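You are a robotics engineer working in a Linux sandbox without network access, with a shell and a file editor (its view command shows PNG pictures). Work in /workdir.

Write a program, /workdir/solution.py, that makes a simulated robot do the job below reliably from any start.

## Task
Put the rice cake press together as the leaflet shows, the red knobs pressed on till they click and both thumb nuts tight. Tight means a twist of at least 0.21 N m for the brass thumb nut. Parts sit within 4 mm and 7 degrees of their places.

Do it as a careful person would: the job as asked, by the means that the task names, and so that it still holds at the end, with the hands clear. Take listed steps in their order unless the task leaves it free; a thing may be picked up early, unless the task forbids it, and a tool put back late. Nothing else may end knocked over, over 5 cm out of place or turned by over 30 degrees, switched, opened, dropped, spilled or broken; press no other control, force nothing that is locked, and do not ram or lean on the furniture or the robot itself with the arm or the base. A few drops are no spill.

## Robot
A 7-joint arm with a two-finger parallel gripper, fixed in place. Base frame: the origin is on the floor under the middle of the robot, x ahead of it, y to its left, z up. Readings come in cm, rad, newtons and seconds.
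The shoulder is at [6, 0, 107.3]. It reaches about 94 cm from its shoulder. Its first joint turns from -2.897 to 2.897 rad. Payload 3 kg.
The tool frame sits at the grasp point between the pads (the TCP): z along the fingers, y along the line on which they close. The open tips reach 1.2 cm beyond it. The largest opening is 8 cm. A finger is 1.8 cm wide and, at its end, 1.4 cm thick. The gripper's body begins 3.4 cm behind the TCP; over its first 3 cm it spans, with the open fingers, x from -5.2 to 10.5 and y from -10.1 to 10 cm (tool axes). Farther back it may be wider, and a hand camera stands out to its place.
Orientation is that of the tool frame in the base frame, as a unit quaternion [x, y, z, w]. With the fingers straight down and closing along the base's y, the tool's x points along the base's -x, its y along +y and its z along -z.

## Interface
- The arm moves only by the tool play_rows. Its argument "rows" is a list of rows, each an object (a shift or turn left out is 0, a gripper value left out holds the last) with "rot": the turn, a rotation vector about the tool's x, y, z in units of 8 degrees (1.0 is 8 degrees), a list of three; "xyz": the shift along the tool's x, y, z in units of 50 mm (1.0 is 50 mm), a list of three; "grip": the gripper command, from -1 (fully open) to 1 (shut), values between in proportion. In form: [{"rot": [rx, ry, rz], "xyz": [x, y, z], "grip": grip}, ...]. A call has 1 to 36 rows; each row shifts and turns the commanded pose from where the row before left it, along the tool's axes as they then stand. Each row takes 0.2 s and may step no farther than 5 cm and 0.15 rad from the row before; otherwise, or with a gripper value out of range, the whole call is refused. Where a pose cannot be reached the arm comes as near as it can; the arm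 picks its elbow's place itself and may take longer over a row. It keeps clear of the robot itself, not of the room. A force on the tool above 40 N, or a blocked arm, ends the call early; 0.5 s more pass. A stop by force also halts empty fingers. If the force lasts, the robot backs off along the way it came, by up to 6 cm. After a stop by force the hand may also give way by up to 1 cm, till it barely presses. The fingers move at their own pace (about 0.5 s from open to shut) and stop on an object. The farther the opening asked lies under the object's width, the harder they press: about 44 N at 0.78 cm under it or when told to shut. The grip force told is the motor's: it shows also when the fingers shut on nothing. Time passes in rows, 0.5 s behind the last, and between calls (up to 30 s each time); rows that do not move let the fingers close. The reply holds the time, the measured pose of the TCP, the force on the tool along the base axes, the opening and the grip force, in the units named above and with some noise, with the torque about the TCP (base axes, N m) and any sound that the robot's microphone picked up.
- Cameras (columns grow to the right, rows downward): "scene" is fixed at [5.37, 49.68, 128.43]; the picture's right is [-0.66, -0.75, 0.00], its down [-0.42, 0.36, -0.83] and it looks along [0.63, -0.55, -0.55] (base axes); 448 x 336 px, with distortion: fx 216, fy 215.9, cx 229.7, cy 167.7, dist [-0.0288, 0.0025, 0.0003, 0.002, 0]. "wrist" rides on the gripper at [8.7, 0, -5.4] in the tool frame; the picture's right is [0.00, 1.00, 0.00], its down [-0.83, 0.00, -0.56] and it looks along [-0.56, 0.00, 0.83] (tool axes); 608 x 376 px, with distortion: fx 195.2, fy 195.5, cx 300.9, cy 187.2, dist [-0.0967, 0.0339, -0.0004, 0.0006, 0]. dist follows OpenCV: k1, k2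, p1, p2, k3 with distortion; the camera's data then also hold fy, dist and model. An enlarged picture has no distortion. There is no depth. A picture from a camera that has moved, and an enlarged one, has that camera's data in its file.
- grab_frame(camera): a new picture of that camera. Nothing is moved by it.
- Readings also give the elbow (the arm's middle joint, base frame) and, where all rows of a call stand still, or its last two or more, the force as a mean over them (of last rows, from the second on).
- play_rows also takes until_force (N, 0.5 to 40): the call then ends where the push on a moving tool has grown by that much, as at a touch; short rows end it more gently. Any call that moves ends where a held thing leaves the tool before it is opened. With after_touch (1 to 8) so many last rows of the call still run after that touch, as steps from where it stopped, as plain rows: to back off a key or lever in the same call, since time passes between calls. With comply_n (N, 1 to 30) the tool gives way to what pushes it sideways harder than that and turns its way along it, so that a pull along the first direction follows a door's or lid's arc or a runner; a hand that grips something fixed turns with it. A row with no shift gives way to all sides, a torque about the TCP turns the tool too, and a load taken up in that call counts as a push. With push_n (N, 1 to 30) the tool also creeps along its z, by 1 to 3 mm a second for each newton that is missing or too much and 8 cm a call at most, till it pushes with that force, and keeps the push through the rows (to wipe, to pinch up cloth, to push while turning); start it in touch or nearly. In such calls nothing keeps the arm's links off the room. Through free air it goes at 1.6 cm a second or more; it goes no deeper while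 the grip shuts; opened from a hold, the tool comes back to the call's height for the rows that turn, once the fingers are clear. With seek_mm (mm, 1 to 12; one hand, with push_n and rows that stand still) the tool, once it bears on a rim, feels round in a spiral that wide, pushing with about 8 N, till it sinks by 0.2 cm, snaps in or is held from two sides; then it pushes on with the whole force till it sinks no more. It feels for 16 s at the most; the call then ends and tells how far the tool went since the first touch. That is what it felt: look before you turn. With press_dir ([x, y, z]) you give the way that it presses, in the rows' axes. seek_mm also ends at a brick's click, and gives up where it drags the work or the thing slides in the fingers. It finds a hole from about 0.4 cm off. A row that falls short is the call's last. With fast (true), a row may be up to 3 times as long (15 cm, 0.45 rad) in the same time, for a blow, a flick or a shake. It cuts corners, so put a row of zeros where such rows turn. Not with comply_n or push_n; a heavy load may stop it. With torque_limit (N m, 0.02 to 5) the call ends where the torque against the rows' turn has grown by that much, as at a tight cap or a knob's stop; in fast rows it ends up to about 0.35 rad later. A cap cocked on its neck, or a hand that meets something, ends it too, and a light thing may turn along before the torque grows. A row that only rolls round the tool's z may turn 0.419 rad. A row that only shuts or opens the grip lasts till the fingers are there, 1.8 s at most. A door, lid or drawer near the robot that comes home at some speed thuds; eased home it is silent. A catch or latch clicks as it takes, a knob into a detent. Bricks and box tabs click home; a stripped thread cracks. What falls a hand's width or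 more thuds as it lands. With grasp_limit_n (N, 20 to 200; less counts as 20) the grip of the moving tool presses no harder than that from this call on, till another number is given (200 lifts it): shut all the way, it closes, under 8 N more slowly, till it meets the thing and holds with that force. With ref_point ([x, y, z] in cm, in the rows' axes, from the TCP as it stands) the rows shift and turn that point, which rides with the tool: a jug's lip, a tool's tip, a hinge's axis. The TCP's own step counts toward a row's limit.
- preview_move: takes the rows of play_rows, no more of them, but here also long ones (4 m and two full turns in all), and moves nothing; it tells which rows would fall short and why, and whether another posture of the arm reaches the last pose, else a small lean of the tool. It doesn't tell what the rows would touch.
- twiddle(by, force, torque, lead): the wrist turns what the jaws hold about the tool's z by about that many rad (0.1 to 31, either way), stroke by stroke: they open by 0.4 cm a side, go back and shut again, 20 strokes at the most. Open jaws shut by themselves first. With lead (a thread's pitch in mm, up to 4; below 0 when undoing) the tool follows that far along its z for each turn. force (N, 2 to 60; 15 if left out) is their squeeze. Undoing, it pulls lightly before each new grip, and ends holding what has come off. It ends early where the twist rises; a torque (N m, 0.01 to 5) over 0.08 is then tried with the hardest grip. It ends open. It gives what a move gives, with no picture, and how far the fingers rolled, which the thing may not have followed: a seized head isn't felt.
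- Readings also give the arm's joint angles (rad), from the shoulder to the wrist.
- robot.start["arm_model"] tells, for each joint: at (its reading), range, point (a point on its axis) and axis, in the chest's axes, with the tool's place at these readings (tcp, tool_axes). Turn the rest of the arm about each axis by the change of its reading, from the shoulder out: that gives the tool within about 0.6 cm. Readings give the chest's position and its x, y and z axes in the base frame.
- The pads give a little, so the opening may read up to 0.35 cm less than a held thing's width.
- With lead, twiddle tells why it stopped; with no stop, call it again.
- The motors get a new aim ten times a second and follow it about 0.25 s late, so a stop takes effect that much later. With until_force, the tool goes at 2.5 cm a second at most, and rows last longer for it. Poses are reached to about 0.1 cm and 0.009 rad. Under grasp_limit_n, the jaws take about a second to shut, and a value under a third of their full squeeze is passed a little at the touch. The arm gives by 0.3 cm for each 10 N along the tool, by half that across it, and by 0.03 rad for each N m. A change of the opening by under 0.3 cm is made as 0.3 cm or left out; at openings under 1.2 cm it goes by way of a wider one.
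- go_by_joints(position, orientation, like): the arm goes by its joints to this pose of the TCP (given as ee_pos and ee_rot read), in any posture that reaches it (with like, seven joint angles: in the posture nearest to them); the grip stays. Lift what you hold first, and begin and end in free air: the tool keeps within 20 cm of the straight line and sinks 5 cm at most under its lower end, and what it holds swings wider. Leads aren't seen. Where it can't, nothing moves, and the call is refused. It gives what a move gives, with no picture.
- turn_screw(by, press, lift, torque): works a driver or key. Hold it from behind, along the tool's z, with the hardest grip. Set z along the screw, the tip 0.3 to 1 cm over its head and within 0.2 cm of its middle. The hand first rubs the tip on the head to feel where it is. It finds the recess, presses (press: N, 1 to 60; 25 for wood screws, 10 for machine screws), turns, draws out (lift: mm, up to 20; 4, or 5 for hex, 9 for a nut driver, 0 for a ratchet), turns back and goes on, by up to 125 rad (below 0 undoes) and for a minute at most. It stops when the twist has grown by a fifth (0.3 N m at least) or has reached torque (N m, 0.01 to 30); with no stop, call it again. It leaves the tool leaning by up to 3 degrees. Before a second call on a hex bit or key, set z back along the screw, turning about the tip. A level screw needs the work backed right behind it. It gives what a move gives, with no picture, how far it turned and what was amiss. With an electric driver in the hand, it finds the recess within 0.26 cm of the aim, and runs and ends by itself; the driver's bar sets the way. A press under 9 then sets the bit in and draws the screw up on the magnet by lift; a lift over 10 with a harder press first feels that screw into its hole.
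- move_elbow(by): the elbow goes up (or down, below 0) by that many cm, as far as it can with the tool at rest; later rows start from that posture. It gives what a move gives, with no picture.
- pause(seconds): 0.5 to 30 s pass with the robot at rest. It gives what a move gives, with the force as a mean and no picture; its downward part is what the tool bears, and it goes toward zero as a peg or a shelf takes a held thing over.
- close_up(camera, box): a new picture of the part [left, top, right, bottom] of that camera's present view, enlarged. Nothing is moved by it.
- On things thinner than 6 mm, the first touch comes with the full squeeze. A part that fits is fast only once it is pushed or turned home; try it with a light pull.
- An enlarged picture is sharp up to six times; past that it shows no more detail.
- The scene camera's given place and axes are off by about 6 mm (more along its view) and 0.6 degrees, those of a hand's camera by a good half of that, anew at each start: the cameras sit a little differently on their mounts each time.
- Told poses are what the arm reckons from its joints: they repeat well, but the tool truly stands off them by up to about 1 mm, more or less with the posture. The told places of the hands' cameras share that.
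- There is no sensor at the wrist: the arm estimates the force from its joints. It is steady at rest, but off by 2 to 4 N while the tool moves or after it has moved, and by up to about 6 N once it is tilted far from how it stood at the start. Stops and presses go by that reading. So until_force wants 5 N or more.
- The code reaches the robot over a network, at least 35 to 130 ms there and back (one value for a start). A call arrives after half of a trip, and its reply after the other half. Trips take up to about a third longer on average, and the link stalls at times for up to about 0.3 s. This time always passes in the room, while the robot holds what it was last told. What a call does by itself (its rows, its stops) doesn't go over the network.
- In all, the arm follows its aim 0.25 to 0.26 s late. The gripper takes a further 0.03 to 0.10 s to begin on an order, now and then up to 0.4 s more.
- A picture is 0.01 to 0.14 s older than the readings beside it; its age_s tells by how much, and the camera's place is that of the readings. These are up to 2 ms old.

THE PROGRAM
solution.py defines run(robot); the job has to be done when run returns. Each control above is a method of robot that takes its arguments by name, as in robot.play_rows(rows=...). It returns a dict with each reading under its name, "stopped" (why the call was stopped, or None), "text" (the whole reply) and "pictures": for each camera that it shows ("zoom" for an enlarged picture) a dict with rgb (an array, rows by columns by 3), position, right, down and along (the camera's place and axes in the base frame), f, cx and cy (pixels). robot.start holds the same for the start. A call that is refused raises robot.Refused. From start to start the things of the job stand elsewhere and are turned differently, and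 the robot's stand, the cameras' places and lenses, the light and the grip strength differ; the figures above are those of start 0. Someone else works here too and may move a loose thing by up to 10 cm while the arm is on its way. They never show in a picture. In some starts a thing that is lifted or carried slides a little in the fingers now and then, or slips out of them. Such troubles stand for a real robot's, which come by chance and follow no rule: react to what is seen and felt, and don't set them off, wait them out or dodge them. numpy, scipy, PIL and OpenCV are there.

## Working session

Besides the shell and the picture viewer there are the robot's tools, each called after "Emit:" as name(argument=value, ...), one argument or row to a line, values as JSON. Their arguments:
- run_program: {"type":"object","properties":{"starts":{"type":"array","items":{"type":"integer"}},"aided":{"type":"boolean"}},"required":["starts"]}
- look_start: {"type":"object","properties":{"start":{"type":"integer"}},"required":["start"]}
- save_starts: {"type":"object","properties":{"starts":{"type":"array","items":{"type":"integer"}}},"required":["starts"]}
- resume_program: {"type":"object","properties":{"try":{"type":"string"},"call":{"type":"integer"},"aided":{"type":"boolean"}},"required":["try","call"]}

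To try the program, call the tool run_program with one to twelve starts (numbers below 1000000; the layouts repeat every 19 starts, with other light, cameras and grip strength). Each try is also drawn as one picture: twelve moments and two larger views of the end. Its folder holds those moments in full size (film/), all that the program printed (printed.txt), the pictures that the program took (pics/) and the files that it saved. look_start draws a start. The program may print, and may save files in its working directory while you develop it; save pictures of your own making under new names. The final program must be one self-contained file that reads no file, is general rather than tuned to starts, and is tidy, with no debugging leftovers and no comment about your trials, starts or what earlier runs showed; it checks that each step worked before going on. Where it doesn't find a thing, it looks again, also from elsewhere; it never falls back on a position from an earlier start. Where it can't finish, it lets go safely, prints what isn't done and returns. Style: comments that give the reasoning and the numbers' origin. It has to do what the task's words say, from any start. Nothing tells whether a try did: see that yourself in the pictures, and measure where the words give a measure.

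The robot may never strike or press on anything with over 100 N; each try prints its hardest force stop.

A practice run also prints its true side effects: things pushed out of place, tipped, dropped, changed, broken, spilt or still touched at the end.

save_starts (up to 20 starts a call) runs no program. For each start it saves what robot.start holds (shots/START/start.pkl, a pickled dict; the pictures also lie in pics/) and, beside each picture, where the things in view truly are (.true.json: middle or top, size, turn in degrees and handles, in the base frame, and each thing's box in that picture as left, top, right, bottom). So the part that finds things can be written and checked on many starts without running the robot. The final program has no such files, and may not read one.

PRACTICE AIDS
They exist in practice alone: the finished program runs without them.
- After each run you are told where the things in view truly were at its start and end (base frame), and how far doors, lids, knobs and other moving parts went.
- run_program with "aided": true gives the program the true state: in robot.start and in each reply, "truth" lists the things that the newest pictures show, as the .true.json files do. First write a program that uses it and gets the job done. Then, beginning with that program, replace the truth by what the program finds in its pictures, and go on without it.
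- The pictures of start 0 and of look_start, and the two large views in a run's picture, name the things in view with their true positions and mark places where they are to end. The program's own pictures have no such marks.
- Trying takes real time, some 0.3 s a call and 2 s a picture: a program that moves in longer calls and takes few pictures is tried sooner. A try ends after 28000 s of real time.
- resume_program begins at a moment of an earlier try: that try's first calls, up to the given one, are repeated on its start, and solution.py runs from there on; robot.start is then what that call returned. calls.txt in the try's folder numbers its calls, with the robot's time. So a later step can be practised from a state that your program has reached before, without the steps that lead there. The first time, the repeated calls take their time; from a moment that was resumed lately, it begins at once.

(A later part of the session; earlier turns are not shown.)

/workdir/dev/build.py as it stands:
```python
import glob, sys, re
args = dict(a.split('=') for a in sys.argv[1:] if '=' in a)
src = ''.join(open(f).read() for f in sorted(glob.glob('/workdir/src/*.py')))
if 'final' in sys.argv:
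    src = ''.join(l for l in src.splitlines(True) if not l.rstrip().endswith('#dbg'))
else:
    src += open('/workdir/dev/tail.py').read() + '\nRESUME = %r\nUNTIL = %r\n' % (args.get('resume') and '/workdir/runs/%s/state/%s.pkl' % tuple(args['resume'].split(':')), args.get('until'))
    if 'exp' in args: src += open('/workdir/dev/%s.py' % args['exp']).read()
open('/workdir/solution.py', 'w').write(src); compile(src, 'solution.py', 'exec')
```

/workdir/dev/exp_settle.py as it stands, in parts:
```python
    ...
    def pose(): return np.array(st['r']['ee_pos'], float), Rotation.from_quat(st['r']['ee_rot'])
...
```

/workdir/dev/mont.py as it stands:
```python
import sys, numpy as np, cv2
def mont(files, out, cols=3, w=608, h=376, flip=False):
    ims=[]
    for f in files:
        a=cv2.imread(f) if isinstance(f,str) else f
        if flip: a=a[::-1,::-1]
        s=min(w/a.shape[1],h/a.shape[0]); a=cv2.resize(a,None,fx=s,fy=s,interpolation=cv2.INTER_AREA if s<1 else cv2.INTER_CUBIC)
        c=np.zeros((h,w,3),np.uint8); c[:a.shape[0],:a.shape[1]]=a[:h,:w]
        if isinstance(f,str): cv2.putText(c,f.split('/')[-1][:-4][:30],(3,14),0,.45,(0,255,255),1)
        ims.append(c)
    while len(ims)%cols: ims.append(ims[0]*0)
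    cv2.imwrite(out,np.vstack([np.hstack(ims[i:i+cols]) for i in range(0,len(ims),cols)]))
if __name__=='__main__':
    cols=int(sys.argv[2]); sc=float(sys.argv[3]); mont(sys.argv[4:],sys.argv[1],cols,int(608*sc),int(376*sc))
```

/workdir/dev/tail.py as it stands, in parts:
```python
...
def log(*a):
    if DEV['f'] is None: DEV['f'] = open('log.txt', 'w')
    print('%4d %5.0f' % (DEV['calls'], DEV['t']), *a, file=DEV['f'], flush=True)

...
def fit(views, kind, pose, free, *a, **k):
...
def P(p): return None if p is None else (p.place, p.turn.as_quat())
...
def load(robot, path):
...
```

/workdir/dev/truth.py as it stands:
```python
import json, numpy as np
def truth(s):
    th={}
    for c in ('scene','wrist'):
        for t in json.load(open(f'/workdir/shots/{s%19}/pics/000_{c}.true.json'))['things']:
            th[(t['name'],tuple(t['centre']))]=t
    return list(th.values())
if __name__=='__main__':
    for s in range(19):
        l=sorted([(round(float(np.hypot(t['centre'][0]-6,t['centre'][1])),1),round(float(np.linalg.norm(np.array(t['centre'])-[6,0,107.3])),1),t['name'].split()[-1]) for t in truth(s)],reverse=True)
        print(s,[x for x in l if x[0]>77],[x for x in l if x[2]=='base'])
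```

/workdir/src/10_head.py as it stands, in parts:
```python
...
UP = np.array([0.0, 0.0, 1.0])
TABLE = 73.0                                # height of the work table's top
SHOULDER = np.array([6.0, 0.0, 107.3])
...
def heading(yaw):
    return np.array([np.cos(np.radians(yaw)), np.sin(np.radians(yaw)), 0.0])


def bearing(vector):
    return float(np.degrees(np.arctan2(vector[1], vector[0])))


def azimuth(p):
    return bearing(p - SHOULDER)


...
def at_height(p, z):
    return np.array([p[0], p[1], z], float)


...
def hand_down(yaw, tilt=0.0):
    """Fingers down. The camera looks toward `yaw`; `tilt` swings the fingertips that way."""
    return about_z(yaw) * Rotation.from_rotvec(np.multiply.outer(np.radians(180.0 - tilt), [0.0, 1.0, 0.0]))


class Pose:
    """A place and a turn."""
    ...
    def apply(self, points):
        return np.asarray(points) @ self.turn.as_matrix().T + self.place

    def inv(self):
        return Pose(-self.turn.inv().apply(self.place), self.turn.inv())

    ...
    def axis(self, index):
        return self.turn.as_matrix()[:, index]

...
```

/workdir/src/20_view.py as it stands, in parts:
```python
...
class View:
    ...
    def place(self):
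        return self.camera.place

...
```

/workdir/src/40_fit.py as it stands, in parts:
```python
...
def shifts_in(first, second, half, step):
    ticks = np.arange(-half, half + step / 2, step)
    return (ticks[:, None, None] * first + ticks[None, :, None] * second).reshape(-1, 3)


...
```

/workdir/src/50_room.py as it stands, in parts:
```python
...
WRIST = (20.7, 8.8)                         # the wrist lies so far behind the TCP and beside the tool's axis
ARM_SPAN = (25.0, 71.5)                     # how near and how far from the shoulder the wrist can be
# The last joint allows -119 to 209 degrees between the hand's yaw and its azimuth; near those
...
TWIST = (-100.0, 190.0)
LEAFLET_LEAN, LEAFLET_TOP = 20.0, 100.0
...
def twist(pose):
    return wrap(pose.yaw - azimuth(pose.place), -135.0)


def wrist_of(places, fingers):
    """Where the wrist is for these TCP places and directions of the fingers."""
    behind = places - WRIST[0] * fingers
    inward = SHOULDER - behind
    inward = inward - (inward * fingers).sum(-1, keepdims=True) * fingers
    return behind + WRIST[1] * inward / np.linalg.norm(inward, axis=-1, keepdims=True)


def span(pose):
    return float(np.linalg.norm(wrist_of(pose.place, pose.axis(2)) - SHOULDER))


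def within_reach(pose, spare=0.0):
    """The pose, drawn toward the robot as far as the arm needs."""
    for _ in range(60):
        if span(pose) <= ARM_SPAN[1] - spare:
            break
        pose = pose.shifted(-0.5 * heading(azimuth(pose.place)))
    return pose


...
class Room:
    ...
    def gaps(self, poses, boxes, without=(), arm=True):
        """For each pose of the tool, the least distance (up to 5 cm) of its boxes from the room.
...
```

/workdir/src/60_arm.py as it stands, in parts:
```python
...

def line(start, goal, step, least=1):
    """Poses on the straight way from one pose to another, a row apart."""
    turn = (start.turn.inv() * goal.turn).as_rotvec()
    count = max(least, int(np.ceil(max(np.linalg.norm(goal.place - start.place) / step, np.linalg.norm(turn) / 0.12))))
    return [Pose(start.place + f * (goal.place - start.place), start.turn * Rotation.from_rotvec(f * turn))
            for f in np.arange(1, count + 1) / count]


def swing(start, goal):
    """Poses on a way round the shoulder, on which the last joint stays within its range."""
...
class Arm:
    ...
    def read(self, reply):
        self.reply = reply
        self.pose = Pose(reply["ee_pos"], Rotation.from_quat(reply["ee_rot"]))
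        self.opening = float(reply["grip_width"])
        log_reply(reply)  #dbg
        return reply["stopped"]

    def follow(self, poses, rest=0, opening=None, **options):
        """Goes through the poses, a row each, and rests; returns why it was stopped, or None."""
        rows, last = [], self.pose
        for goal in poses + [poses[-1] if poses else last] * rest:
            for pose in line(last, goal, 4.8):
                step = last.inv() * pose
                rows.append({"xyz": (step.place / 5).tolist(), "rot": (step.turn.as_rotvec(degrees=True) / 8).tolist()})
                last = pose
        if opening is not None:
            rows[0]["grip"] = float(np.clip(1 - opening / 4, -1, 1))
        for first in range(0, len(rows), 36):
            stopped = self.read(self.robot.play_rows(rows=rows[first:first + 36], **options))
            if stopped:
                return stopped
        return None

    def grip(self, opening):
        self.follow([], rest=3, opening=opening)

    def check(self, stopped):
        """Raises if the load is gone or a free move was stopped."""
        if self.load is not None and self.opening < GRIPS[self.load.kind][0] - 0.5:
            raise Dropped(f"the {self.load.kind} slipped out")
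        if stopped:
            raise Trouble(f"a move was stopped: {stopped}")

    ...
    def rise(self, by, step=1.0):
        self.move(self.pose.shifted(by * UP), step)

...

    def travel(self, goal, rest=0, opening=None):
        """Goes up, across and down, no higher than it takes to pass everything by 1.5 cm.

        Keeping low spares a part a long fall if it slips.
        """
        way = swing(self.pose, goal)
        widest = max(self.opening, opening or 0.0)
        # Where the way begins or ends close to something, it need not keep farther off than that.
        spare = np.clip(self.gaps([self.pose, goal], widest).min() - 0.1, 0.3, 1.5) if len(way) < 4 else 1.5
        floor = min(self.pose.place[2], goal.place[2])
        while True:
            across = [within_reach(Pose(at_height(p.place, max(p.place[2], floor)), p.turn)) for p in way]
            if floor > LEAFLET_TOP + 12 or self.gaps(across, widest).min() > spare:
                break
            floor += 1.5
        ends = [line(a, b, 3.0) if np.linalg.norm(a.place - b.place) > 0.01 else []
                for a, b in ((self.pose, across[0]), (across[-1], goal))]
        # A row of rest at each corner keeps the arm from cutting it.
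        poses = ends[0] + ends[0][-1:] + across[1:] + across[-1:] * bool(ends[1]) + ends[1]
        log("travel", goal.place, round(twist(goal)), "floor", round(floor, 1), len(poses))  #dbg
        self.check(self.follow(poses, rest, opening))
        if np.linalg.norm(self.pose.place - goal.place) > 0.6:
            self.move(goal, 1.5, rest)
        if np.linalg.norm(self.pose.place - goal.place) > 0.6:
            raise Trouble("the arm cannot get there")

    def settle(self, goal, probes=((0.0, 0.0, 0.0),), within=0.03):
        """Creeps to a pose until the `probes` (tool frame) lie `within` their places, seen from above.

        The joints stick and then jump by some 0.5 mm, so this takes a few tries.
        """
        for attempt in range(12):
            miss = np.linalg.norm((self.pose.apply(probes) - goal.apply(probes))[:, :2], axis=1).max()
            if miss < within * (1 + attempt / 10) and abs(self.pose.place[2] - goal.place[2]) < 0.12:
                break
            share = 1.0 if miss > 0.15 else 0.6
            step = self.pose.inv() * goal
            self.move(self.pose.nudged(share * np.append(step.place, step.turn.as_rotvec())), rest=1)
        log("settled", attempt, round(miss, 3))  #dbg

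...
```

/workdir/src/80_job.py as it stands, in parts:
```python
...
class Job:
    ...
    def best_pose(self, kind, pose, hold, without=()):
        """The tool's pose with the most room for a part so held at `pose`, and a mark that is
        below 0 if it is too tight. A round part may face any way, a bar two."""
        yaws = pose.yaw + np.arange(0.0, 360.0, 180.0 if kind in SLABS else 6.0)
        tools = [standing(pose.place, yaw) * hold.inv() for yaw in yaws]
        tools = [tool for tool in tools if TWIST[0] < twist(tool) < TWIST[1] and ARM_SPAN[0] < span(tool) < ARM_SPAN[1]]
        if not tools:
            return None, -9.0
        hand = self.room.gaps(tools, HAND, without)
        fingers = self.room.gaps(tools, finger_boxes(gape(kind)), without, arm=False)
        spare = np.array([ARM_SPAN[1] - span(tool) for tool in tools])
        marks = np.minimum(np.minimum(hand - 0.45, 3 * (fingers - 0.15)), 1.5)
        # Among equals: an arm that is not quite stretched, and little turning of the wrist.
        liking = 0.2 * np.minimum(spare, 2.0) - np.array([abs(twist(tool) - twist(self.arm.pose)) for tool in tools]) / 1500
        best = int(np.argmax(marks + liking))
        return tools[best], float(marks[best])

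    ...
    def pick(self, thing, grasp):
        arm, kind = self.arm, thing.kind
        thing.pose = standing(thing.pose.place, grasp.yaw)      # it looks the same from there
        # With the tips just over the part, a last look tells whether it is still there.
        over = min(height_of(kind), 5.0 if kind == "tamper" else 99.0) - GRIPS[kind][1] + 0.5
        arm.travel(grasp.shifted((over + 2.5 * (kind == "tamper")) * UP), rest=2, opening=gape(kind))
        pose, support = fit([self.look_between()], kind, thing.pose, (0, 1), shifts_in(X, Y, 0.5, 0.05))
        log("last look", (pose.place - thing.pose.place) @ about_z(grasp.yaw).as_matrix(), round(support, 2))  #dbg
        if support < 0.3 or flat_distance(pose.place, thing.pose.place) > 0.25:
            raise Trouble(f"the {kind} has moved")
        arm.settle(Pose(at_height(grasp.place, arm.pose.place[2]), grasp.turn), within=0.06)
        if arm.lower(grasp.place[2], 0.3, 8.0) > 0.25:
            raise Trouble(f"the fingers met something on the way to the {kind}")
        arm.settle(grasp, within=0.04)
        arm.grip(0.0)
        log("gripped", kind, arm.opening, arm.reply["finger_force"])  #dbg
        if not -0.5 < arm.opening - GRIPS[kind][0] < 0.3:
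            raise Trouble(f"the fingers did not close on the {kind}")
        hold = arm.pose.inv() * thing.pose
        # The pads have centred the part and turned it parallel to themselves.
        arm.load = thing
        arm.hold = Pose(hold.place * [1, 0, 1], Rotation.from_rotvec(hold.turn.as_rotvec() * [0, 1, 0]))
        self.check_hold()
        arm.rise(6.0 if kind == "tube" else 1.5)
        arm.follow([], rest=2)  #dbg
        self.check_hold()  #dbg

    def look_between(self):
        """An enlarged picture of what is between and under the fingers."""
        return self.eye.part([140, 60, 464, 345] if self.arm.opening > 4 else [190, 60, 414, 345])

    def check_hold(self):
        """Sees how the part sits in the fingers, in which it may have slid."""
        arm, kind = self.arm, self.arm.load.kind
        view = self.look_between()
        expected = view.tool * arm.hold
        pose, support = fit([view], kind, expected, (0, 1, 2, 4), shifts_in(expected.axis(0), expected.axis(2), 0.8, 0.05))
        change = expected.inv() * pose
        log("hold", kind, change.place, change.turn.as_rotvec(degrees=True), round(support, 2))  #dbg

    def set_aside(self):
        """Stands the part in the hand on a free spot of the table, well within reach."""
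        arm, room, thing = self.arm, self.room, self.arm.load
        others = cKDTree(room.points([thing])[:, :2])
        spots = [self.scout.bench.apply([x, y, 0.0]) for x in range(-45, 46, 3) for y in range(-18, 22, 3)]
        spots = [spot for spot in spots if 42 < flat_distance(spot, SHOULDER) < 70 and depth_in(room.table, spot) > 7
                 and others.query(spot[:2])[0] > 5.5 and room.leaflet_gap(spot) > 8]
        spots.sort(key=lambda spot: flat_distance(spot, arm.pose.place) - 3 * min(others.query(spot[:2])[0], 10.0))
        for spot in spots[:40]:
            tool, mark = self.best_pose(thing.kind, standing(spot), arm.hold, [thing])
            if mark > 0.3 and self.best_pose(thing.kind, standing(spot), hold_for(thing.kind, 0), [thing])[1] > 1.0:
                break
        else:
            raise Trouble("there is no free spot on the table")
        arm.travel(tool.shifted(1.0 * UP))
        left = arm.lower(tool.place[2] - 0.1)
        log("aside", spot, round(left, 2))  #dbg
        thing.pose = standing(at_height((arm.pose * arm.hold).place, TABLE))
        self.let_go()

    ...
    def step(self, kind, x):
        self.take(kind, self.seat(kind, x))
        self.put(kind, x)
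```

```bash
cd /workdir && cat > dev/lg.sh <<'E'
#!/bin/bash
d=$(ls -d /workdir/runs/$1* | tail -1)
grep -v -E "travel|seen |settled|^  File|^    .*[~^]|^$" $d/log.txt | cut -c1-${2:-220}
E
dev/lg.sh 020
```

```text
  22    37 ===== plate0
  24    40 slab plate [1.0]
  24    40 located plate [38.64 29.68 73.  ] 131.93 1.0
  24    40 plan plate (-90, 0, 37.3) True
  26    45 last look [-0.09  0.04  0.  ] 0.69
  28    48 gripped plate 5.97 34.0
  29    48 hold plate [ 0.05 -0.01 -0.04] [ 0.   -0.22 -0.  ] 0.8
  32    50 hold plate [ 0.04 -0.02 -0.03] [ 0.   -0.15 -0.  ] 0.79
  34    54 measured post [56.58 28.31 73.  ] [0.   0.01] 0.83 from [-5.4 -5.9 12.1]
  36    58 measured post [34.02 48.69 73.  ] [-0.02 -0.01] 0.9 from [-5.4 -5.9 12. ]
  36    58 posts apart 30.398
  37    58 hold plate [ 0.05 -0.02 -0.07] [-0.   -0.48  0.  ] 0.78
  37    58 aim plate -87 0 0.39
  43    66 thread plate 14.9 left 0.01 moved [0.   0.03] [-0.4, -0.2, 0.0] [0.01, 0.26, 0.12]
  45    70 thread plate 12.7 left 0.16 moved [0.   0.01] [-0.2, 0.1, 3.9] [-0.37, 0.01, -0.09]
  46    71    ! stopped in row 3: the force on the tool changed by as much as was aske [45.33, 38.46, 87.72] [0.9, 0.5, -1.6] 5.97 {}
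  48    79 home plate 0.0 -0.01 [2.2, -0.8, 5.0]
  52    83 after plate [-0.02 -0.   -0.01] 0.78
  52    83 ===== ring0
  54    88 located ring [12.21 37.62 73.  ] 0.0 1.0
  54    88 plan ring (-87, 15, 31.5) True
  56    91 last look [-0.06  0.01  0.  ] 0.83
  60    96 gripped ring 4.65 34.0
  61    96 hold ring [ 0.18  0.01 -0.07] [ 0.    0.32 -0.  ] 0.63
  64    98 hold ring [ 0.19  0.01 -0.07] [0.   0.15 0.  ] 0.61
  65   100    !  [12.29, 37.63, 85.26] [0.2, -0.5, -1.4] 4.65 {'out of reach, approached as far as the arm can': 'row 4 (row 4: joint 1, 7 at its end (1 is at the shoulder); short by 2.9 cm and 0.0 rad)'}
  68   106 measured cup [37.23 44.68 74.3 ] [-0.5  -0.66] 0.0 from [-0.4  0.3 16. ]
  68   106 Traceback (most recent call last):
    job.step(k, x)
    self.put(kind, x)
    goal = self.aim(kind, x)
    found = scout.measure(feature, scout.base.pose * Pose([x, 0.0, foot]), tool.turn)
    raise Trouble(f"a {feature} of the press is not where it was")
<run_path>.Trouble: a cup of the press is not where it was
  68   106 real 101 cpu 3
```

```bash
cd /workdir && grep -A22 "===== ring0" runs/020_start13/log.txt | cut -c1-300
```

```text
  52    83 ===== ring0
  52    83 travel [12.26 37.63 93.4 ] -87 floor 89.6 17
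  54    88 seen ring [(array([-37., -15.]), 1.0), (array([-24., -14.]), 1.0), (array([-29.,  -2.]), 1.0)]
  54    88 seen tamper []
  54    88 seen tube []
  54    88 seen knob []
  54    88 seen nut []
  54    88 located ring [12.21 37.62 73.  ] 0.0 1.0
  54    88 plan ring (-87, 15, 31.5) True
  54    88 travel [12.21 37.62 77.29] -87 floor 77.3 5
  56    91 last look [-0.06  0.01  0.  ] 0.83
  56    91 settled 0 0.056
  59    95 settled 2 0.044
  60    96 gripped ring 4.65 34.0
  61    96 hold ring [ 0.18  0.01 -0.07] [ 0.    0.32 -0.  ] 0.63
  64    98 hold ring [ 0.19  0.01 -0.07] [0.   0.15 0.  ] 0.61
  64    98 travel [36.77 54.63 89.16] 35 floor 93.6 24
  65   100    !  [12.29, 37.63, 85.26] [0.2, -0.5, -1.4] 4.65 {'out of reach, approached as far as the arm can': 'row 4 (row 4: joint 1, 7 at its end (1 is at the shoulder); short by 2.9 cm and 0.0 rad)'}
  68   106 measured cup [37.23 44.68 74.3 ] [-0.5  -0.66] 0.0 from [-0.4  0.3 16. ]
  68   106 Traceback (most recent call last):
  File "solution.py", line 1497, in run
    job.step(k, x)
    ~~~~~~~~^^^^^^
```

View /workdir/runs/020_start13/film.png

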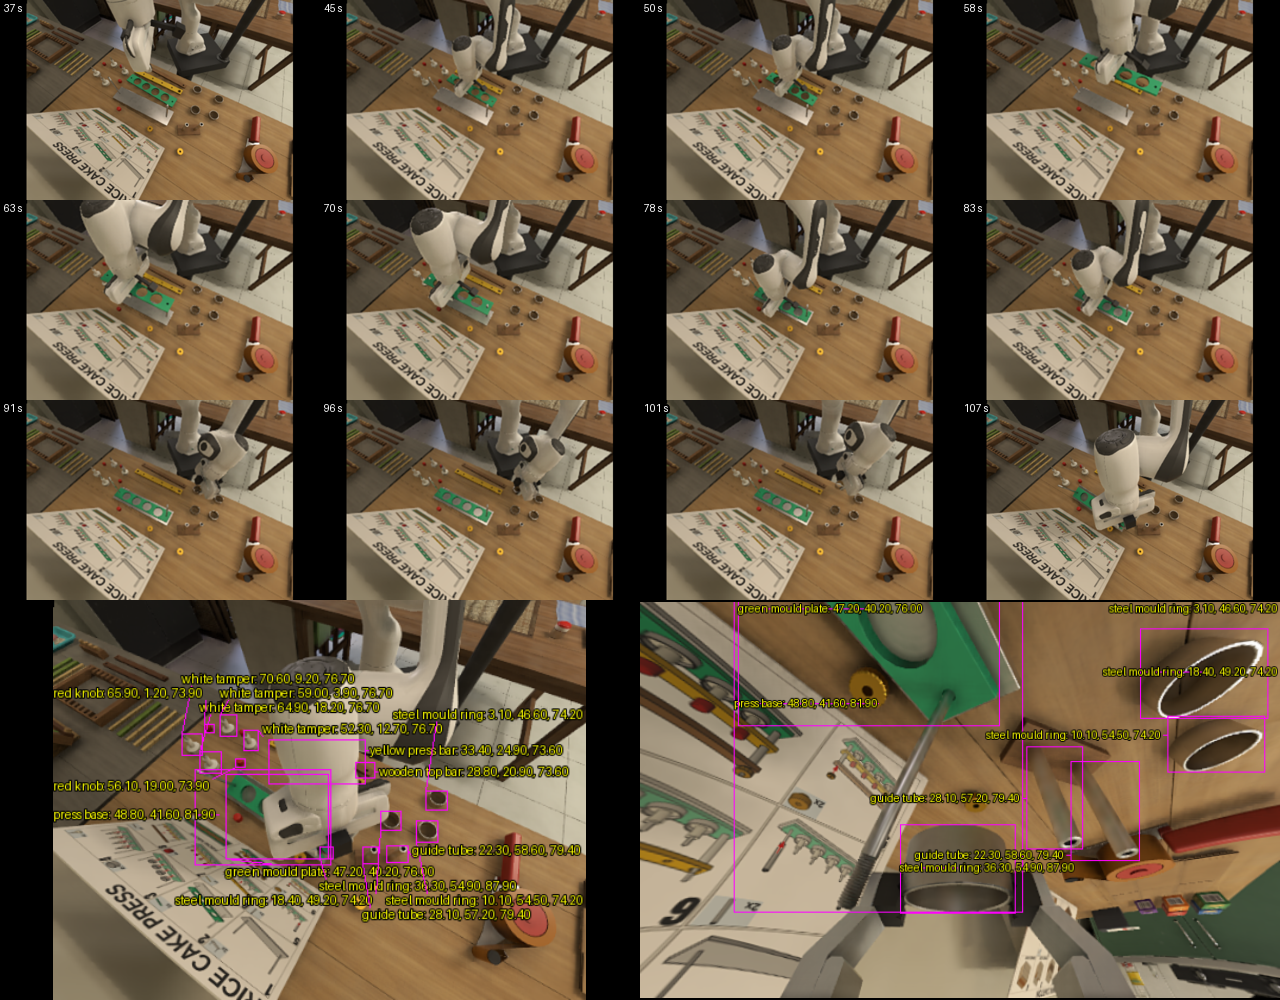

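```bash
cd /workdir && python3 -c "
import pickle
d=pickle.load(open('shots/0/start.pkl','rb')); m=d['arm_model']; print(m)" | cut -c1-1500; python3 dev/mont.py v/a.png 2 1 runs/020_start13/fits/0056*.jpg runs/020_start13/fits/0061*.jpg runs/020_start13/fits/0052*.jpg runs/020_start13/fits/0029*.jpg
```

```text
{'at': [-0.72937, -0.21974, -0.03578, 2.46301, -0.00977, 0.89815, -0.758], 'range': [[-2.86234, 2.86234], [-1.72788, 1.72788], [-2.86234, 2.86234], [0.10472, 3.03687], [-2.86234, 2.86234], [-0.57596, 3.12414], [-3.64774, 2.07694]], 'point': [[6.0, 0.0, 0.0], [6.0, 0.0, 0.0], [0.86, 4.59, 30.84], [6.67, -0.99, 32.64], [32.16, -25.23, 15.17], [32.16, -25.23, 15.17], [38.55, -31.28, 4.47]], 'axis': [[0.0, 0.0, 1.0], [0.6664, 0.7456, 0.0], [-0.1625, 0.1452, 0.976], [0.6919, 0.7219, 0.0078], [0.5681, -0.5377, -0.623], [0.6875, 0.7262, 0.0001], [0.0002, 0.0, -1.0]], 'slides': [False, False, False, False, False, False, False], 'tcp': [38.55, -31.28, -5.53], 'tool_axes': [[-1.0, 0.0001, -0.0002], [0.0001, 1.0, 0.0], [0.0002, 0.0, -1.0]]}
```

View /workdir/v/a.png

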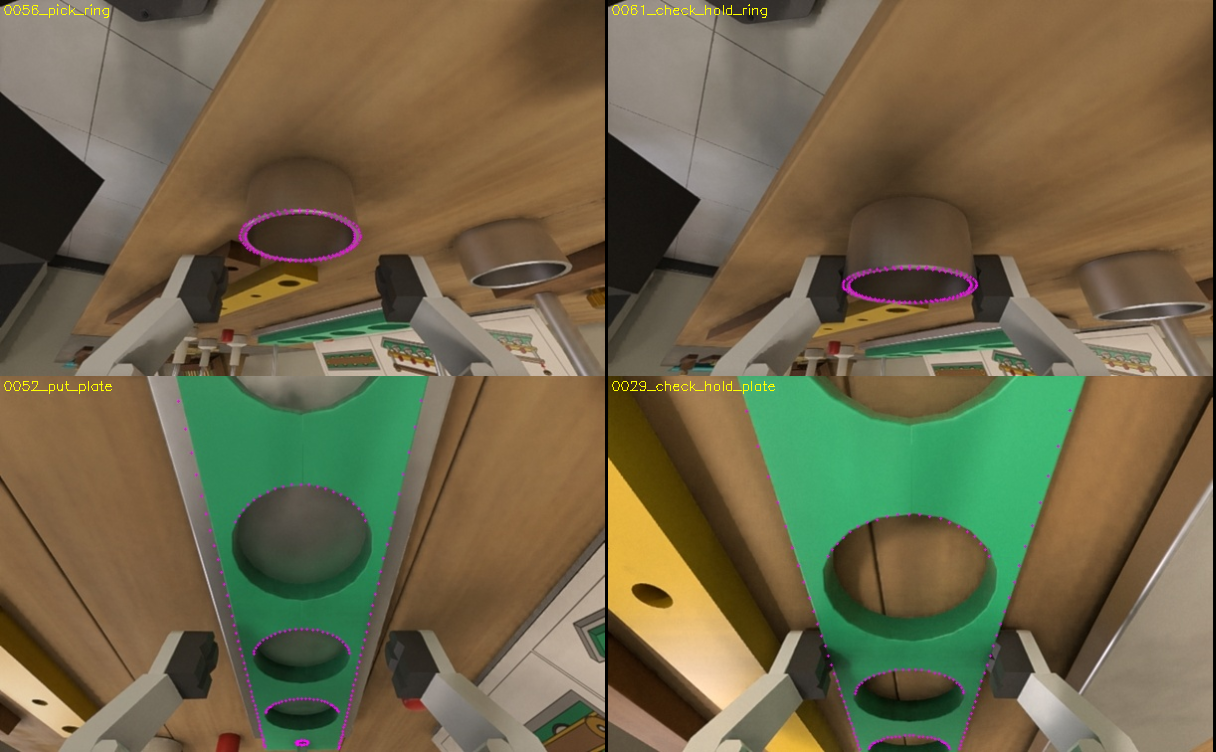

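```bash
cd /workdir && python3 - <<'E'
p='src/50_room.py'; s=open(p).read()
s=s.replace('''ARM_SPAN = (25.0, 71.5) ''','''UPPER_ARM, FOREARM = 32.7, 39.3             # from the arm's model; the forearm's axis lies 12 degrees steeper
ARM_SPAN = (25.0, 71.5) ''')
s=s.replace('''def within_reach(pose''','''def wrist_roll(pose):
    """How far the forearm rolls for a hand that leans sideways. It is most where the hand is in line
    with the forearm, and the last joint has to turn back by as much."""
    fingers = pose.axis(2)
    reach = wrist_of(pose.place, fingers) - SHOULDER
    length, out = np.linalg.norm(reach), heading(bearing(reach))
    dip = np.arccos(np.clip((length ** 2 + FOREARM ** 2 - UPPER_ARM ** 2) / (2 * length * FOREARM), -1, 1))
    slope = np.arcsin(reach[2] / length) - dip - np.radians(12.0)
    bend, side = fingers @ (np.sin(slope) * out - np.cos(slope) * UP), fingers @ np.cross(UP, out)
    # The elbow takes up the first 5 degrees by swinging out.
    return float(np.degrees(np.arctan2(side - np.clip(side, -0.09, 0.09), max(bend, 1e-3))))


def at_ease(pose):
    """Whether the arm holds this pose with its elbow up and no joint near its end."""
    if not ARM_SPAN[0] < span(pose) < ARM_SPAN[1]:
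        return False
    roll = wrist_roll(pose)
    return abs(roll) < 35 and all(TWIST[0] < twist(pose) - share * roll < TWIST[1] for share in (0, 1))


def within_reach(pose''')
open(p,'w').write(s)
E
cat > dev/t5.py <<'E'
from lib import *
import pickle
m=pickle.load(open('/workdir/shots/0/start.pkl','rb'))['arm_model']
at=np.array(m['at']); P=np.array(m['point'])+[0,0,107.3]; A=np.array(m['axis']); A/=np.linalg.norm(A,axis=1)[:,None]
T0=Pose(np.array(m['tcp'])+[0,0,107.3],Rotation.from_matrix(np.array(m['tool_axes']).T))
def fk(q):
    T=Pose()
    for i in range(7):
        R=Rotation.from_rotvec(A[i]*(q[i]-at[i])); T=T*Pose(P[i]-R.apply(P[i]),R)
    return T*T0
def ik(pose):
    def f(x):
        q=np.array([x[0],x[1],0,*x[2:]]); d=fk(q).inv()*pose; return np.append(d.place,30*d.turn.as_rotvec())
    x0=np.array([np.radians(azimuth(pose.place)),.4,2,0,.8,-.785+0*twist(pose)])
    best=None
    for q7 in (np.radians(-twist(pose)),):
        x0[5]=q7
        r=least_squares(f,x0); 
    return np.degrees(r.x).round(),r.cost
for r,z,tw,t in [(38,75.4,-87,15),(38,75.4,0,15),(50,76,0,0),(50,76,90,0),(50,76,90,15),(50,76,90,-15),(50,76,-90,15),(50,76,-90,-15),(60,76,90,15),(60,76,35,15),(45,90,90,-20),(45,90,-60,-20)]:
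    p=Pose(at_height(SHOULDER+r*heading(20),z),hand_down(20+tw,t))
    print(r,z,tw,t,ik(p),'roll',round(wrist_roll(p)),'tw-roll',round(tw-wrist_roll(p)),at_ease(p))
E
cd dev; python3 t5.py
```

```text
38 75.4 -87 15 (array([ 17.,  21., 150., -64.,  17., 146.]), np.float64(1.4027836472846277e-27)) roll -69 tw-roll -18 False
38 75.4 0 15 (array([ 20.,  25., 162.,   0., -23.,  -0.]), np.float64(2.2348722727930608e-27)) roll 0 tw-roll 0 True
50 76 0 0 (array([ 20.,  28., 135.,  -0.,  17.,   0.]), np.float64(1.2301075444315532e-27)) roll 0 tw-roll 0 True
50 76 90 0 (array([ 20.,  28., 135.,  -0.,  17., -90.]), np.float64(4.666104519733633e-27)) roll 0 tw-roll 90 True
50 76 90 15 (array([  20.,   29.,  132.,   39.,   24., -127.]), np.float64(7.292804327579455e-28)) roll 29 tw-roll 61 True
50 76 90 -15 (array([ 20.,  29., 132., -39.,  24., -53.]), np.float64(1.748877687929886e-27)) roll -29 tw-roll 119 True
50 76 -90 15 (array([ 20.,  29., 132., -39.,  24., 127.]), np.float64(6.85601901622498e-27)) roll -29 tw-roll -61 True
50 76 -90 -15 (array([ 20.,  29., 132.,  39.,  24.,  53.]), np.float64(2.5907349852095847e-27)) roll 29 tw-roll -119 False
60 76 90 15 (array([  18.,   39.,  112.,   29.,   33., -116.]), np.float64(3.524596329641318e-26)) roll 20 tw-roll 70 True
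60 76 35 15 (array([ 22.,  38., 119.,  38.,  13., -69.]), np.float64(4.244945220042436e-21)) roll 24 tw-roll 11 True
45 90 90 -20 (array([ 24.,   2., 144., -32.,  40., -59.]), np.float64(1.0086171794841865e-26)) roll -25 tw-roll 115 True
45 90 -60 -20 (array([ 15.,   6., 138.,  22.,  50.,  39.]), np.float64(1.0284876366847237e-27)) roll 14 tw-roll -74 True
```

```bash
cd /workdir && python3 - <<'E'
p='src/50_room.py'; s=open(p).read()
s=s.replace("twist(pose) - share * roll","twist(pose) + share * roll").replace("and the last joint has to turn back by as much.","and it adds to the twist of the last joint.")
open(p,'w').write(s)
p='src/80_job.py'; s=open(p).read()
s=s.replace("tools = [tool for tool in tools if TWIST[0] < twist(tool) < TWIST[1] and ARM_SPAN[0] < span(tool) < ARM_SPAN[1]]","tools = [tool for tool in tools if at_ease(tool)]")
s=s.replace('''        self.check_hold()
        arm.rise(6.0 if kind == "tube" else 1.5)
        arm.follow([], rest=2)  #dbg
        self.check_hold()  #dbg
''','''        self.first_sight = self.see_load(arm.hold)
        self.first_hold = arm.hold
        arm.rise(6.0 if kind == "tube" else 1.5)
''')
a=s.index('    def check_hold(self)'); b=s.index('    def set_aside')
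s=s[:a]+'''    def see_load(self, hold):
        """The pose in the tool frame at which the camera sees the part in the fingers."""
        kind = self.arm.load.kind
        view = self.look_between()
        expected = view.tool * hold
        pose, support = fit([view], kind, expected, (0, 1, 2, 4), shifts_in(expected.axis(0), expected.axis(2), 0.8, 0.05))
        change = expected.inv() * pose
        log("hold", kind, change.place, change.turn.as_rotvec(degrees=True), round(support, 2))  #dbg
        return view.tool.inv() * pose

    def check_hold(self):
        """Sees whether the part has slid in the fingers since it was taken."""
        self.see_load(self.first_sight)

'''+s[b:]
open(p,'w').write(s)
p='src/60_arm.py'; s=open(p).read()
a=s.index('        rows, last = [], self.pose'); b=s.index('    def grip(self')
s=s[:a]+'''        way = [self.pose]
        for goal in poses + [poses[-1] if poses else self.pose] * rest:
            way += line(way[-1], goal, 4.8)
        steps = [a.inv() * b for a, b in zip(way, way[1:])]
        rows = [{"xyz": (step.place / 5).tolist(), "rot": (step.turn.as_rotvec(degrees=True) / 8).tolist()} for step in steps]
        if opening is not None:
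            rows[0]["grip"] = float(np.clip(1 - opening / 4, -1, 1))
        for first in range(0, len(rows), 36):
            stopped = self.read(self.robot.play_rows(rows=rows[first:first + 36], **options))
            if stopped:
                return stopped
            if poses and np.linalg.norm(self.pose.place - way[min(first + 36, len(rows))].place) > 0.8:
                return SHORT
        return None

'''+s[b:]
s=s.replace('''def line(start''','''SHORT = "the arm fell short"


def line(start''',1)
a=s.index('    def travel(self'); b=s.index('    def settle(self')
s=s[:a]+'''    def route(self, goal, opening):
        """Up, across and down, no higher than it takes to pass everything by 1.5 cm.

        Keeping low spares a part a long fall if it slips.
        """
        way = swing(self.pose, goal)
        # Where the way begins or ends close to something, it need not keep farther off than that.
        spare = np.clip(self.gaps([self.pose, goal], opening).min() - 0.1, 0.3, 1.5) if len(way) < 4 else 1.5
        floor = min(self.pose.place[2], goal.place[2])
        while True:
            across = [within_reach(Pose(at_height(p.place, max(p.place[2], floor)), p.turn)) for p in way]
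            easy = floor > TABLE + 25 or max(abs(wrist_roll(pose)) for pose in across) < 45
            if floor > LEAFLET_TOP + 12 or easy and self.gaps(across, opening).min() > spare:
                break
            floor += 1.5
        ends = [line(a, b, 3.0) if np.linalg.norm(a.place - b.place) > 0.01 else []
                for a, b in ((self.pose, across[0]), (across[-1], goal))]
        log("travel", goal.place, round(twist(goal)), "floor", round(floor, 1))  #dbg
        # A row of rest at each corner keeps the arm from cutting it.
        return ends[0] + ends[0][-1:] + across[1:] + across[-1:] * bool(ends[1]) + ends[1]

    def travel(self, goal, rest=0, opening=None):
        for _ in range(3):
            stopped = self.follow(self.route(goal, max(self.opening, opening or 0.0)), rest, opening)
            if stopped != SHORT:
                break
            log("SHORT", self.reply["text"].replace("\\n", " | "))  #dbg
            self.read(self.robot.move_elbow(by=20.0))       # a joint is at its end if the elbow has swung out
        self.check(stopped)

'''+s[b:]
open(p,'w').write(s)
E
python3 dev/build.py resume=020_start13:ring0
```

```text
(no output)
```

Emit:
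resume_program(
  try="020_start13",
  call=52,
)

```text
start 13: the program ran to its end; ended at 553 s after 313 calls; force stops 0; side effects: pr knob0 is still touched; picture: runs/021_start13/film.png
truly, at the start (base frame, cm): press base middle [45.3, 38.5, 81.1], turned -42.0 degrees; green mould plate middle [38.7, 29.7, 73.5], turned -48.0 degrees; yellow press bar middle [33.4, 24.9, 73.6], turned -45.0 degrees; wooden top bar middle [28.8, 20.9, 73.6], turned -49.0 degrees; steel mould ring middle [12.3, 37.7, 74.2], turned -161.0 degrees; white tamper middle [52.3, 12.7, 76.7], turned 137.0 degrees; steel mould ring middle [3.1, 46.6, 74.2], turned -162.0 degrees; white tamper middle [64.9, 18.2, 76.7], turned 81.0 degrees; steel mould ring middle [10.1, 54.5, 74.2], turned 140.0 degrees; white tamper middle [59.0, 3.9, 76.7], turned -40.0 degrees; steel mould ring middle [18.4, 49.2, 74.2], turned -15.0 degrees; white tamper middle [70.6, 9.2, 76.7], turned 52.0 degrees; guide tube middle [22.3, 58.6, 79.4], turned -13.0 degrees; guide tube middle [28.1, 57.2, 79.4], turned -13.0 degrees; red knob middle [54.3, 6.8, 73.9], turned -149.0 degrees; red knob middle [56.1, 19.0, 73.9], turned 107.0 degrees
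truly, at the end (base frame, cm): press base middle [45.3, 38.5, 81.1], turned -42.0 degrees; green mould plate middle [45.3, 38.5, 74.8], turned -42.0 degrees; yellow press bar middle [45.3, 38.5, 79.9], turned -42.0 degrees; wooden top bar middle [28.8, 20.9, 73.6], turned -49.0 degrees; steel mould ring middle [37.8, 45.3, 75.5], turned -48.0 degrees; white tamper middle [37.8, 45.3, 78.0], turned 167.0 degrees; steel mould ring middle [52.8, 31.6, 75.5], turned -29.0 degrees; white tamper middle [52.8, 31.6, 78.0], turned 83.0 degrees; guide tube middle [34.0, 48.8, 80.5], turned -26.0 degrees; guide tube middle [56.6, 28.3, 80.5], turned -55.0 degrees; red knob middle [36.7, 54.5, 90.8], turned -47.0 degrees; red knob middle [56.1, 19.0, 73.9], turned 107.0 degrees; red knob middle [65.9, 1.2, 73.9], turned -10.0 degrees; red knob middle [58.1, 37.8, 73.9], turned -146.0 degrees; brass thumb nut middle [32.5, 66.2, 73.8], turned 156.0 degrees; brass thumb nut middle [43.7, 52.7, 73.8], turned -17.0 degrees
FAILED Trouble('a pin of the press is not where it was')
```

```bash
cd /workdir && dev/lg.sh 021
```

```text
  52    83 ===== ring0
  55    92 located ring [12.29 37.63 73.  ] 0.0 1.0
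  55    92 plan ring (-15, 15, 28.1) True
  57    95 last look [-0.05  0.08  0.  ] 0.74
  62   102 gripped ring 4.69 33.6
  63   102 hold ring [ 0.13  0.01 -0.09] [0.   0.57 0.  ] 0.77
  67   112 measured cup [37.8  45.31 74.3 ] [ 0.07 -0.02] 0.67 from [ 0.   0.  15.9]
  68   112 hold ring [-0.1  -0.01  0.05] [ 0.   -0.25 -0.  ] 0.87
  68   112 aim ring 125 15 0.6
  73   121 thread ring 1.0 left -0.02 moved [-0.03  0.04] [0.9, 0.3, 0.2] [-0.09, 0.35, -0.13]
  75   123 home ring 0.0 0.01 [0.9, 0.6, 1.1]
  79   128 after ring [ 0.04  0.04 -0.06] 0.94
  79   128 ===== ring1
  81   133 located ring [ 3.09 46.57 73.  ] 0.0 1.0
  81   133 plan ring (122, -8, 38.3) True
  83   136 last look [-0.05  0.02  0.  ] 0.87
  85   139 gripped ring 4.72 33.7
  86   139 hold ring [ 0.06  0.01 -0.16] [ 0.   -0.03  0.  ] 0.73
  89   146 measured cup [42.79 40.77 74.3 ] [ 0.02 -0.01] 0.73 from [-0.1  0.  25.1]
  90   146 hold ring [-0.03  0.04  0.11] [ 0.   -0.67 -0.  ] 0.78
  90   146 aim ring 90 -8 0.36
  96   155 thread ring 1.0 left 0.02 moved [-0.01  0.01] [0.1, -0.3, 0.8] [0.03, 0.43, 0.12]
  98   157 home ring 0.0 0.01 [0.4, -0.1, 1.7]
 102   161 after ring [-0.01  0.04  0.01] 0.93
 102   161 ===== ring2
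 104   165 located ring [18.4 49.2 73. ] 0.0 1.0
 104   165 plan ring (32, 8, 41.4) True
 106   169 last look [-0.02  0.01  0.  ] 0.63
 109   173 gripped ring 4.69 34.0
 110   173 hold ring [ 0.17  0.01 -0.12] [ 0.   0.2 -0. ] 0.8
 113   179 measured cup [47.86 36.15 74.3 ] [ 0.04 -0.08] 0.94 from [-0.  0. 12.]
 114   179 hold ring [ 0.02  0.   -0.  ] [-0.  -0.1  0. ] 0.75
 114   179 aim ring 79 8 0.36
 125   194 thread ring 1.0 left -0.09 moved [-0.01  0.01] [0.9, 0.6, -0.1] [-0.14, 0.24, -0.01]
 126   196 home ring 0.0 0.05 [1.2, 0.7, 1.4]
 130   200 after ring [ 0.01  0.03 -0.06] 0.86
 130   200 ===== ring3
 132   204 located ring [10.13 54.45 73.  ] 0.0 1.0
 132   204 plan ring (82, 15, 46.8) True
 134   208 last look [-0.06  0.02  0.  ] 0.79
 144   219 gripped ring 4.65 34.4
 145   219 hold ring [ 0.07  0.01 -0.05] [-0.   -0.07 -0.  ] 0.79
 149   233 measured cup [52.88 31.6  74.3 ] [ 0.01 -0.06] 0.76 from [ 0.   0.  16.1]
 150   233 hold ring [ 0.3   0.05 -0.08] [ 0.   -0.42  0.  ] 0.55
 150   233 aim ring -34 15 0.51
 160   247 thread ring 1.0 left -0.02 moved [0.05 0.05] [1.0, -1.5, 0.5] [0.2, 0.37, 0.14]
 162   250 home ring 0.0 -0.01 [0.2, -1.3, 1.0]
 166   253 after ring [-0.17 -0.01 -0.06] 0.86
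 166   253 ===== tamper0
 168   258 located tamper [52.23 12.63 73.  ] 0.0 0.93
 168   258 plan tamper (-33, -22, 46.9) True
 170   261 last look [0.02 0.05 0.  ] 0.86
 172   266 gripped tamper 1.68 33.6
 173   266 hold tamper [ 0.02  0.01 -0.02] [-0.    0.79 -0.  ] 0.74
 176   273 measured ring [37.75 45.27 74.3 ] [ 0.02 -0.07] 0.53 from [ 0.1  0.1 15. ]
 177   273 hold tamper [-0.   -0.   -0.04] [ 0.    0.48 -0.  ] 0.73
 177   273 aim tamper -43 -22 1.13
 181   279 thread tamper 2.4 left -0.03 moved [ 0.08 -0.05] [0.9, 0.2, 1.3] [0.17, 0.42, -0.24]
 184   283 home tamper 0.0 0.02 [0.0, 1.1, 1.0]
 188   288 after tamper [-0.23  0.03  0.47] 0.63
 188   288 ===== tamper1
 190   293 located tamper [58.96  3.93 73.  ] 0.0 0.89
 190   293 plan tamper (-40, 0, 45.2) True
 192   295 last look [-0.02  0.04  0.  ] 0.89
 194   301 gripped tamper 1.68 33.7
 195   301 hold tamper [ 0.01  0.   -0.03] [0.   0.25 0.  ] 0.84
 198   308 measured ring [42.76 40.8  74.3 ] [-0.01  0.02] 0.64 from [ 0.   0.  11.9]
 199   308 hold tamper [ 0.  0. -0.] [-0.   -0.02  0.  ] 0.78
 199   308 aim tamper -48 0 1.5
 203   314 thread tamper 2.4 left 0.06 moved [-0.03 -0.03] [1.7, 0.5, 1.4] [-0.19, 0.3, -0.04]
 205   317 home tamper 0.0 -0.02 [0.4, 0.8, 1.0]
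 209   322 after tamper [ 0.03  0.06 -0.1 ] 0.66
 209   322 ===== tamper2
 211   325 located tamper [64.86 18.15 73.  ] 0.0 0.9
 211   325 plan tamper (-47, 0, 53.6) True
 213   328 last look [-0.04  0.05  0.  ] 0.84
 218   336 gripped tamper 1.65 33.7
 219   336 hold tamper [ 0.04  0.   -0.06] [ 0.   0.3 -0. ] 0.84
 222   342 measured ring [47.77 36.14 74.3 ] [-0.05 -0.08] 0.67 from [-0.1 -0.1 15.9]
 223   342 hold tamper [-0.01  0.    0.01] [-0.    0.02  0.  ] 0.71
 223   342 aim tamper -41 0 1.5
 230   352 thread tamper 2.4 left 0.04 moved [0.04 0.02] [0.5, 0.3, 1.3] [-0.12, 0.35, -0.19]
 232   355 home tamper 0.0 0.02 [0.4, 0.1, 1.9]
 236   360 after tamper [ 0.08 -0.01 -0.07] 0.59
 236   360 ===== tamper3
 238   364 located tamper [70.53  9.19 73.  ] 0.0 0.92
 238   364 plan tamper (-38, 8, 55.1) True
 240   367 last look [-0.04 -0.    0.  ] 0.86
 243   373 gripped tamper 1.68 33.9
 244   373 hold tamper [ 0.05 -0.01 -0.05] [ 0.    0.16 -0.  ] 0.78
 247   378 measured ring [52.72 31.6  74.3 ] [-0.14 -0.06] 0.77 from [-0.  -0.1 14.9]
 248   378 hold tamper [-0.04  0.02  0.03] [-0.   -0.04 -0.  ] 0.68
 248   378 aim tamper -34 8 0.7
 254   389 thread tamper 2.4 left 0.09 moved [-0.   -0.01] [0.7, -0.8, 1.3] [0.12, 0.06, -0.05]
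 256   392 home tamper 0.0 0.0 [0.1, -0.8, 2.1]
 260   396 after tamper [ 0.46 -0.08 -0.46] 0.54
 260   396 ===== tube0
 262   401 located tube [22.22 58.57 74.2 ] 0.0 0.91
 262   401 plan tube (-33, 0, 52.0) True
 264   404 last look [-0.02 -0.    0.  ] 0.93
 268   409 gripped tube 1.49 34.5
 269   409 hold tube [-0.04 -0.01 -0.04] [0.   0.34 0.  ] 0.83
 272   415 measured post [34.05 48.7  73.  ] [0.03 0.02] 0.94 from [-0.   0.  12.1]
 273   415 hold tube [ 0.15  0.   -0.04] [ 0.   -0.37 -0.  ] 0.85
 273   415 aim tube -30 0 0.81
 276   421 thread tube 13.9 left -0.08 moved [0.03 0.03] [0.4, -1.0, 0.3] [0.07, 0.22, -0.11]
 280   427 thread tube 11.7 left -0.07 moved [0.01 0.02] [-0.6, -0.3, 1.5] [0.15, 0.15, -0.03]
 282   434 home tube 0.8 0.02 [1.5, -0.6, 0.8]
 286   438 after tube [-0.07  0.03  0.01] 0.9
 286   438 ===== tube1
 288   440 located tube [28.05 57.14 74.2 ] 0.0 0.75
 288   440 plan tube (-3, 0, 52.5) True
 290   443 last look [0.06 0.01 0.  ] 0.83
 293   448 gripped tube 1.49 33.3
 294   448 hold tube [ 0.11 -0.   -0.09] [-0.    0.22  0.  ] 0.79
 297   453 measured post [56.56 28.28 73.  ] [-0.01 -0.03] 1.0 from [-0.  -0.2 12. ]
 298   453 hold tube [0.03 0.   0.02] [ 0.  -0.3 -0. ] 0.68
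 298   453 aim tube -5 0 0.84
 301   460 thread tube 13.9 left 0.02 moved [0.02 0.08] [1.1, -0.9, 0.7] [0.05, 0.34, -0.04]
 312   472 thread tube 11.7 left 0.03 moved [0.01 0.01] [0.8, -0.8, 1.5] [-0.06, 0.11, -0.02]
 314   479 home tube 0.8 0.01 [0.6, -0.8, 0.9]
 318   483 after tube [-0.06  0.02 -0.02] 0.79
 318   483 ===== pressbar0
 320   485 slab press bar [0.81]
 320   485 located press bar [33.32 24.85 73.  ] 135.03 0.84
 320   485 plan press bar (-87, 0, 30.6) True
 322   490 last look [-0.02  0.03  0.  ] 1.0
 327   496 gripped press bar 3.14 34.0
 328   496 hold press bar [ 0.02  0.01 -0.02] [ 0.  -0.2 -0. ] 0.83
 331   501 measured post [56.6  28.31 73.  ] [ 0.02 -0.  ] 0.88 from [-5.3 -5.8 11.9]
 333   504 measured post [34.05 48.7  73.  ] [0.04 0.01] 0.83 from [-5.3 -5.9 12.1]
 333   504 posts apart 30.398
 334   504 hold press bar [-0.03 -0.    0.02] [-0.    0.12 -0.  ] 0.95
 334   504 aim press bar -86 0 1.5
 337   510 thread press bar 9.9 left -0.07 moved [0.04 0.03] [0.1, 0.0, -0.2] [0.02, 0.02, -0.09]
 340   516 thread press bar 6.5 left -0.05 moved [-0.1   0.01] [0.2, -1.0, 0.7] [0.07, 0.19, 0.03]
 342   521 thread press bar 2.4 left -0.12 moved [0.02 0.03] [1.3, -0.7, 1.8] [0.23, 0.37, -0.05]
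 344   524 home press bar 0.0 -0.01 [0.3, -0.9, 1.6]
 348   528 after press bar [-0.06 -0.07 -0.02] 0.75
 348   528 ===== knob0
 350   532 located knob [54.28  6.74 73.  ] 0.0 1.0
 350   532 plan knob (-14, 15, 38.0) True
 352   535 last look [0.02 0.02 0.  ] 0.75
 361   546 gripped knob 2.11 34.1
 362   546 hold knob [ 0.06  0.01 -0.05] [ 0.  -0.5  0. ] 0.77
 365   553 measured pin [37.76 45.35 74.3 ] [0. 0.] 0.0 from [-0.1 -0.1 12.1]
 365   553 Traceback (most recent call last):
    job.step(k, x)
    self.put(kind, x)
    goal = self.aim(kind, x)
    found = scout.measure(feature, scout.base.pose * Pose([x, 0.0, foot]), tool.turn)
    raise Trouble(f"a {feature} of the press is not where it was")
<run_path>.Trouble: a pin of the press is not where it was
 365   553 real 555 cpu 21
```

```bash
cd /workdir && r=runs/021_start13/fits; python3 dev/mont.py v/a.png 3 0.7 $r/0365*.jpg $r/0362*.jpg $r/0348*.jpg $r/0318*.jpg $r/0260*.jpg $r/0247*.jpg $r/0244*.jpg $r/0150*.jpg $r/0149*.jpg $r/0294*.jpg $r/0298*.jpg $r/0334*.jpg; cp -r src src_bak2
```

```text
(no output)
```

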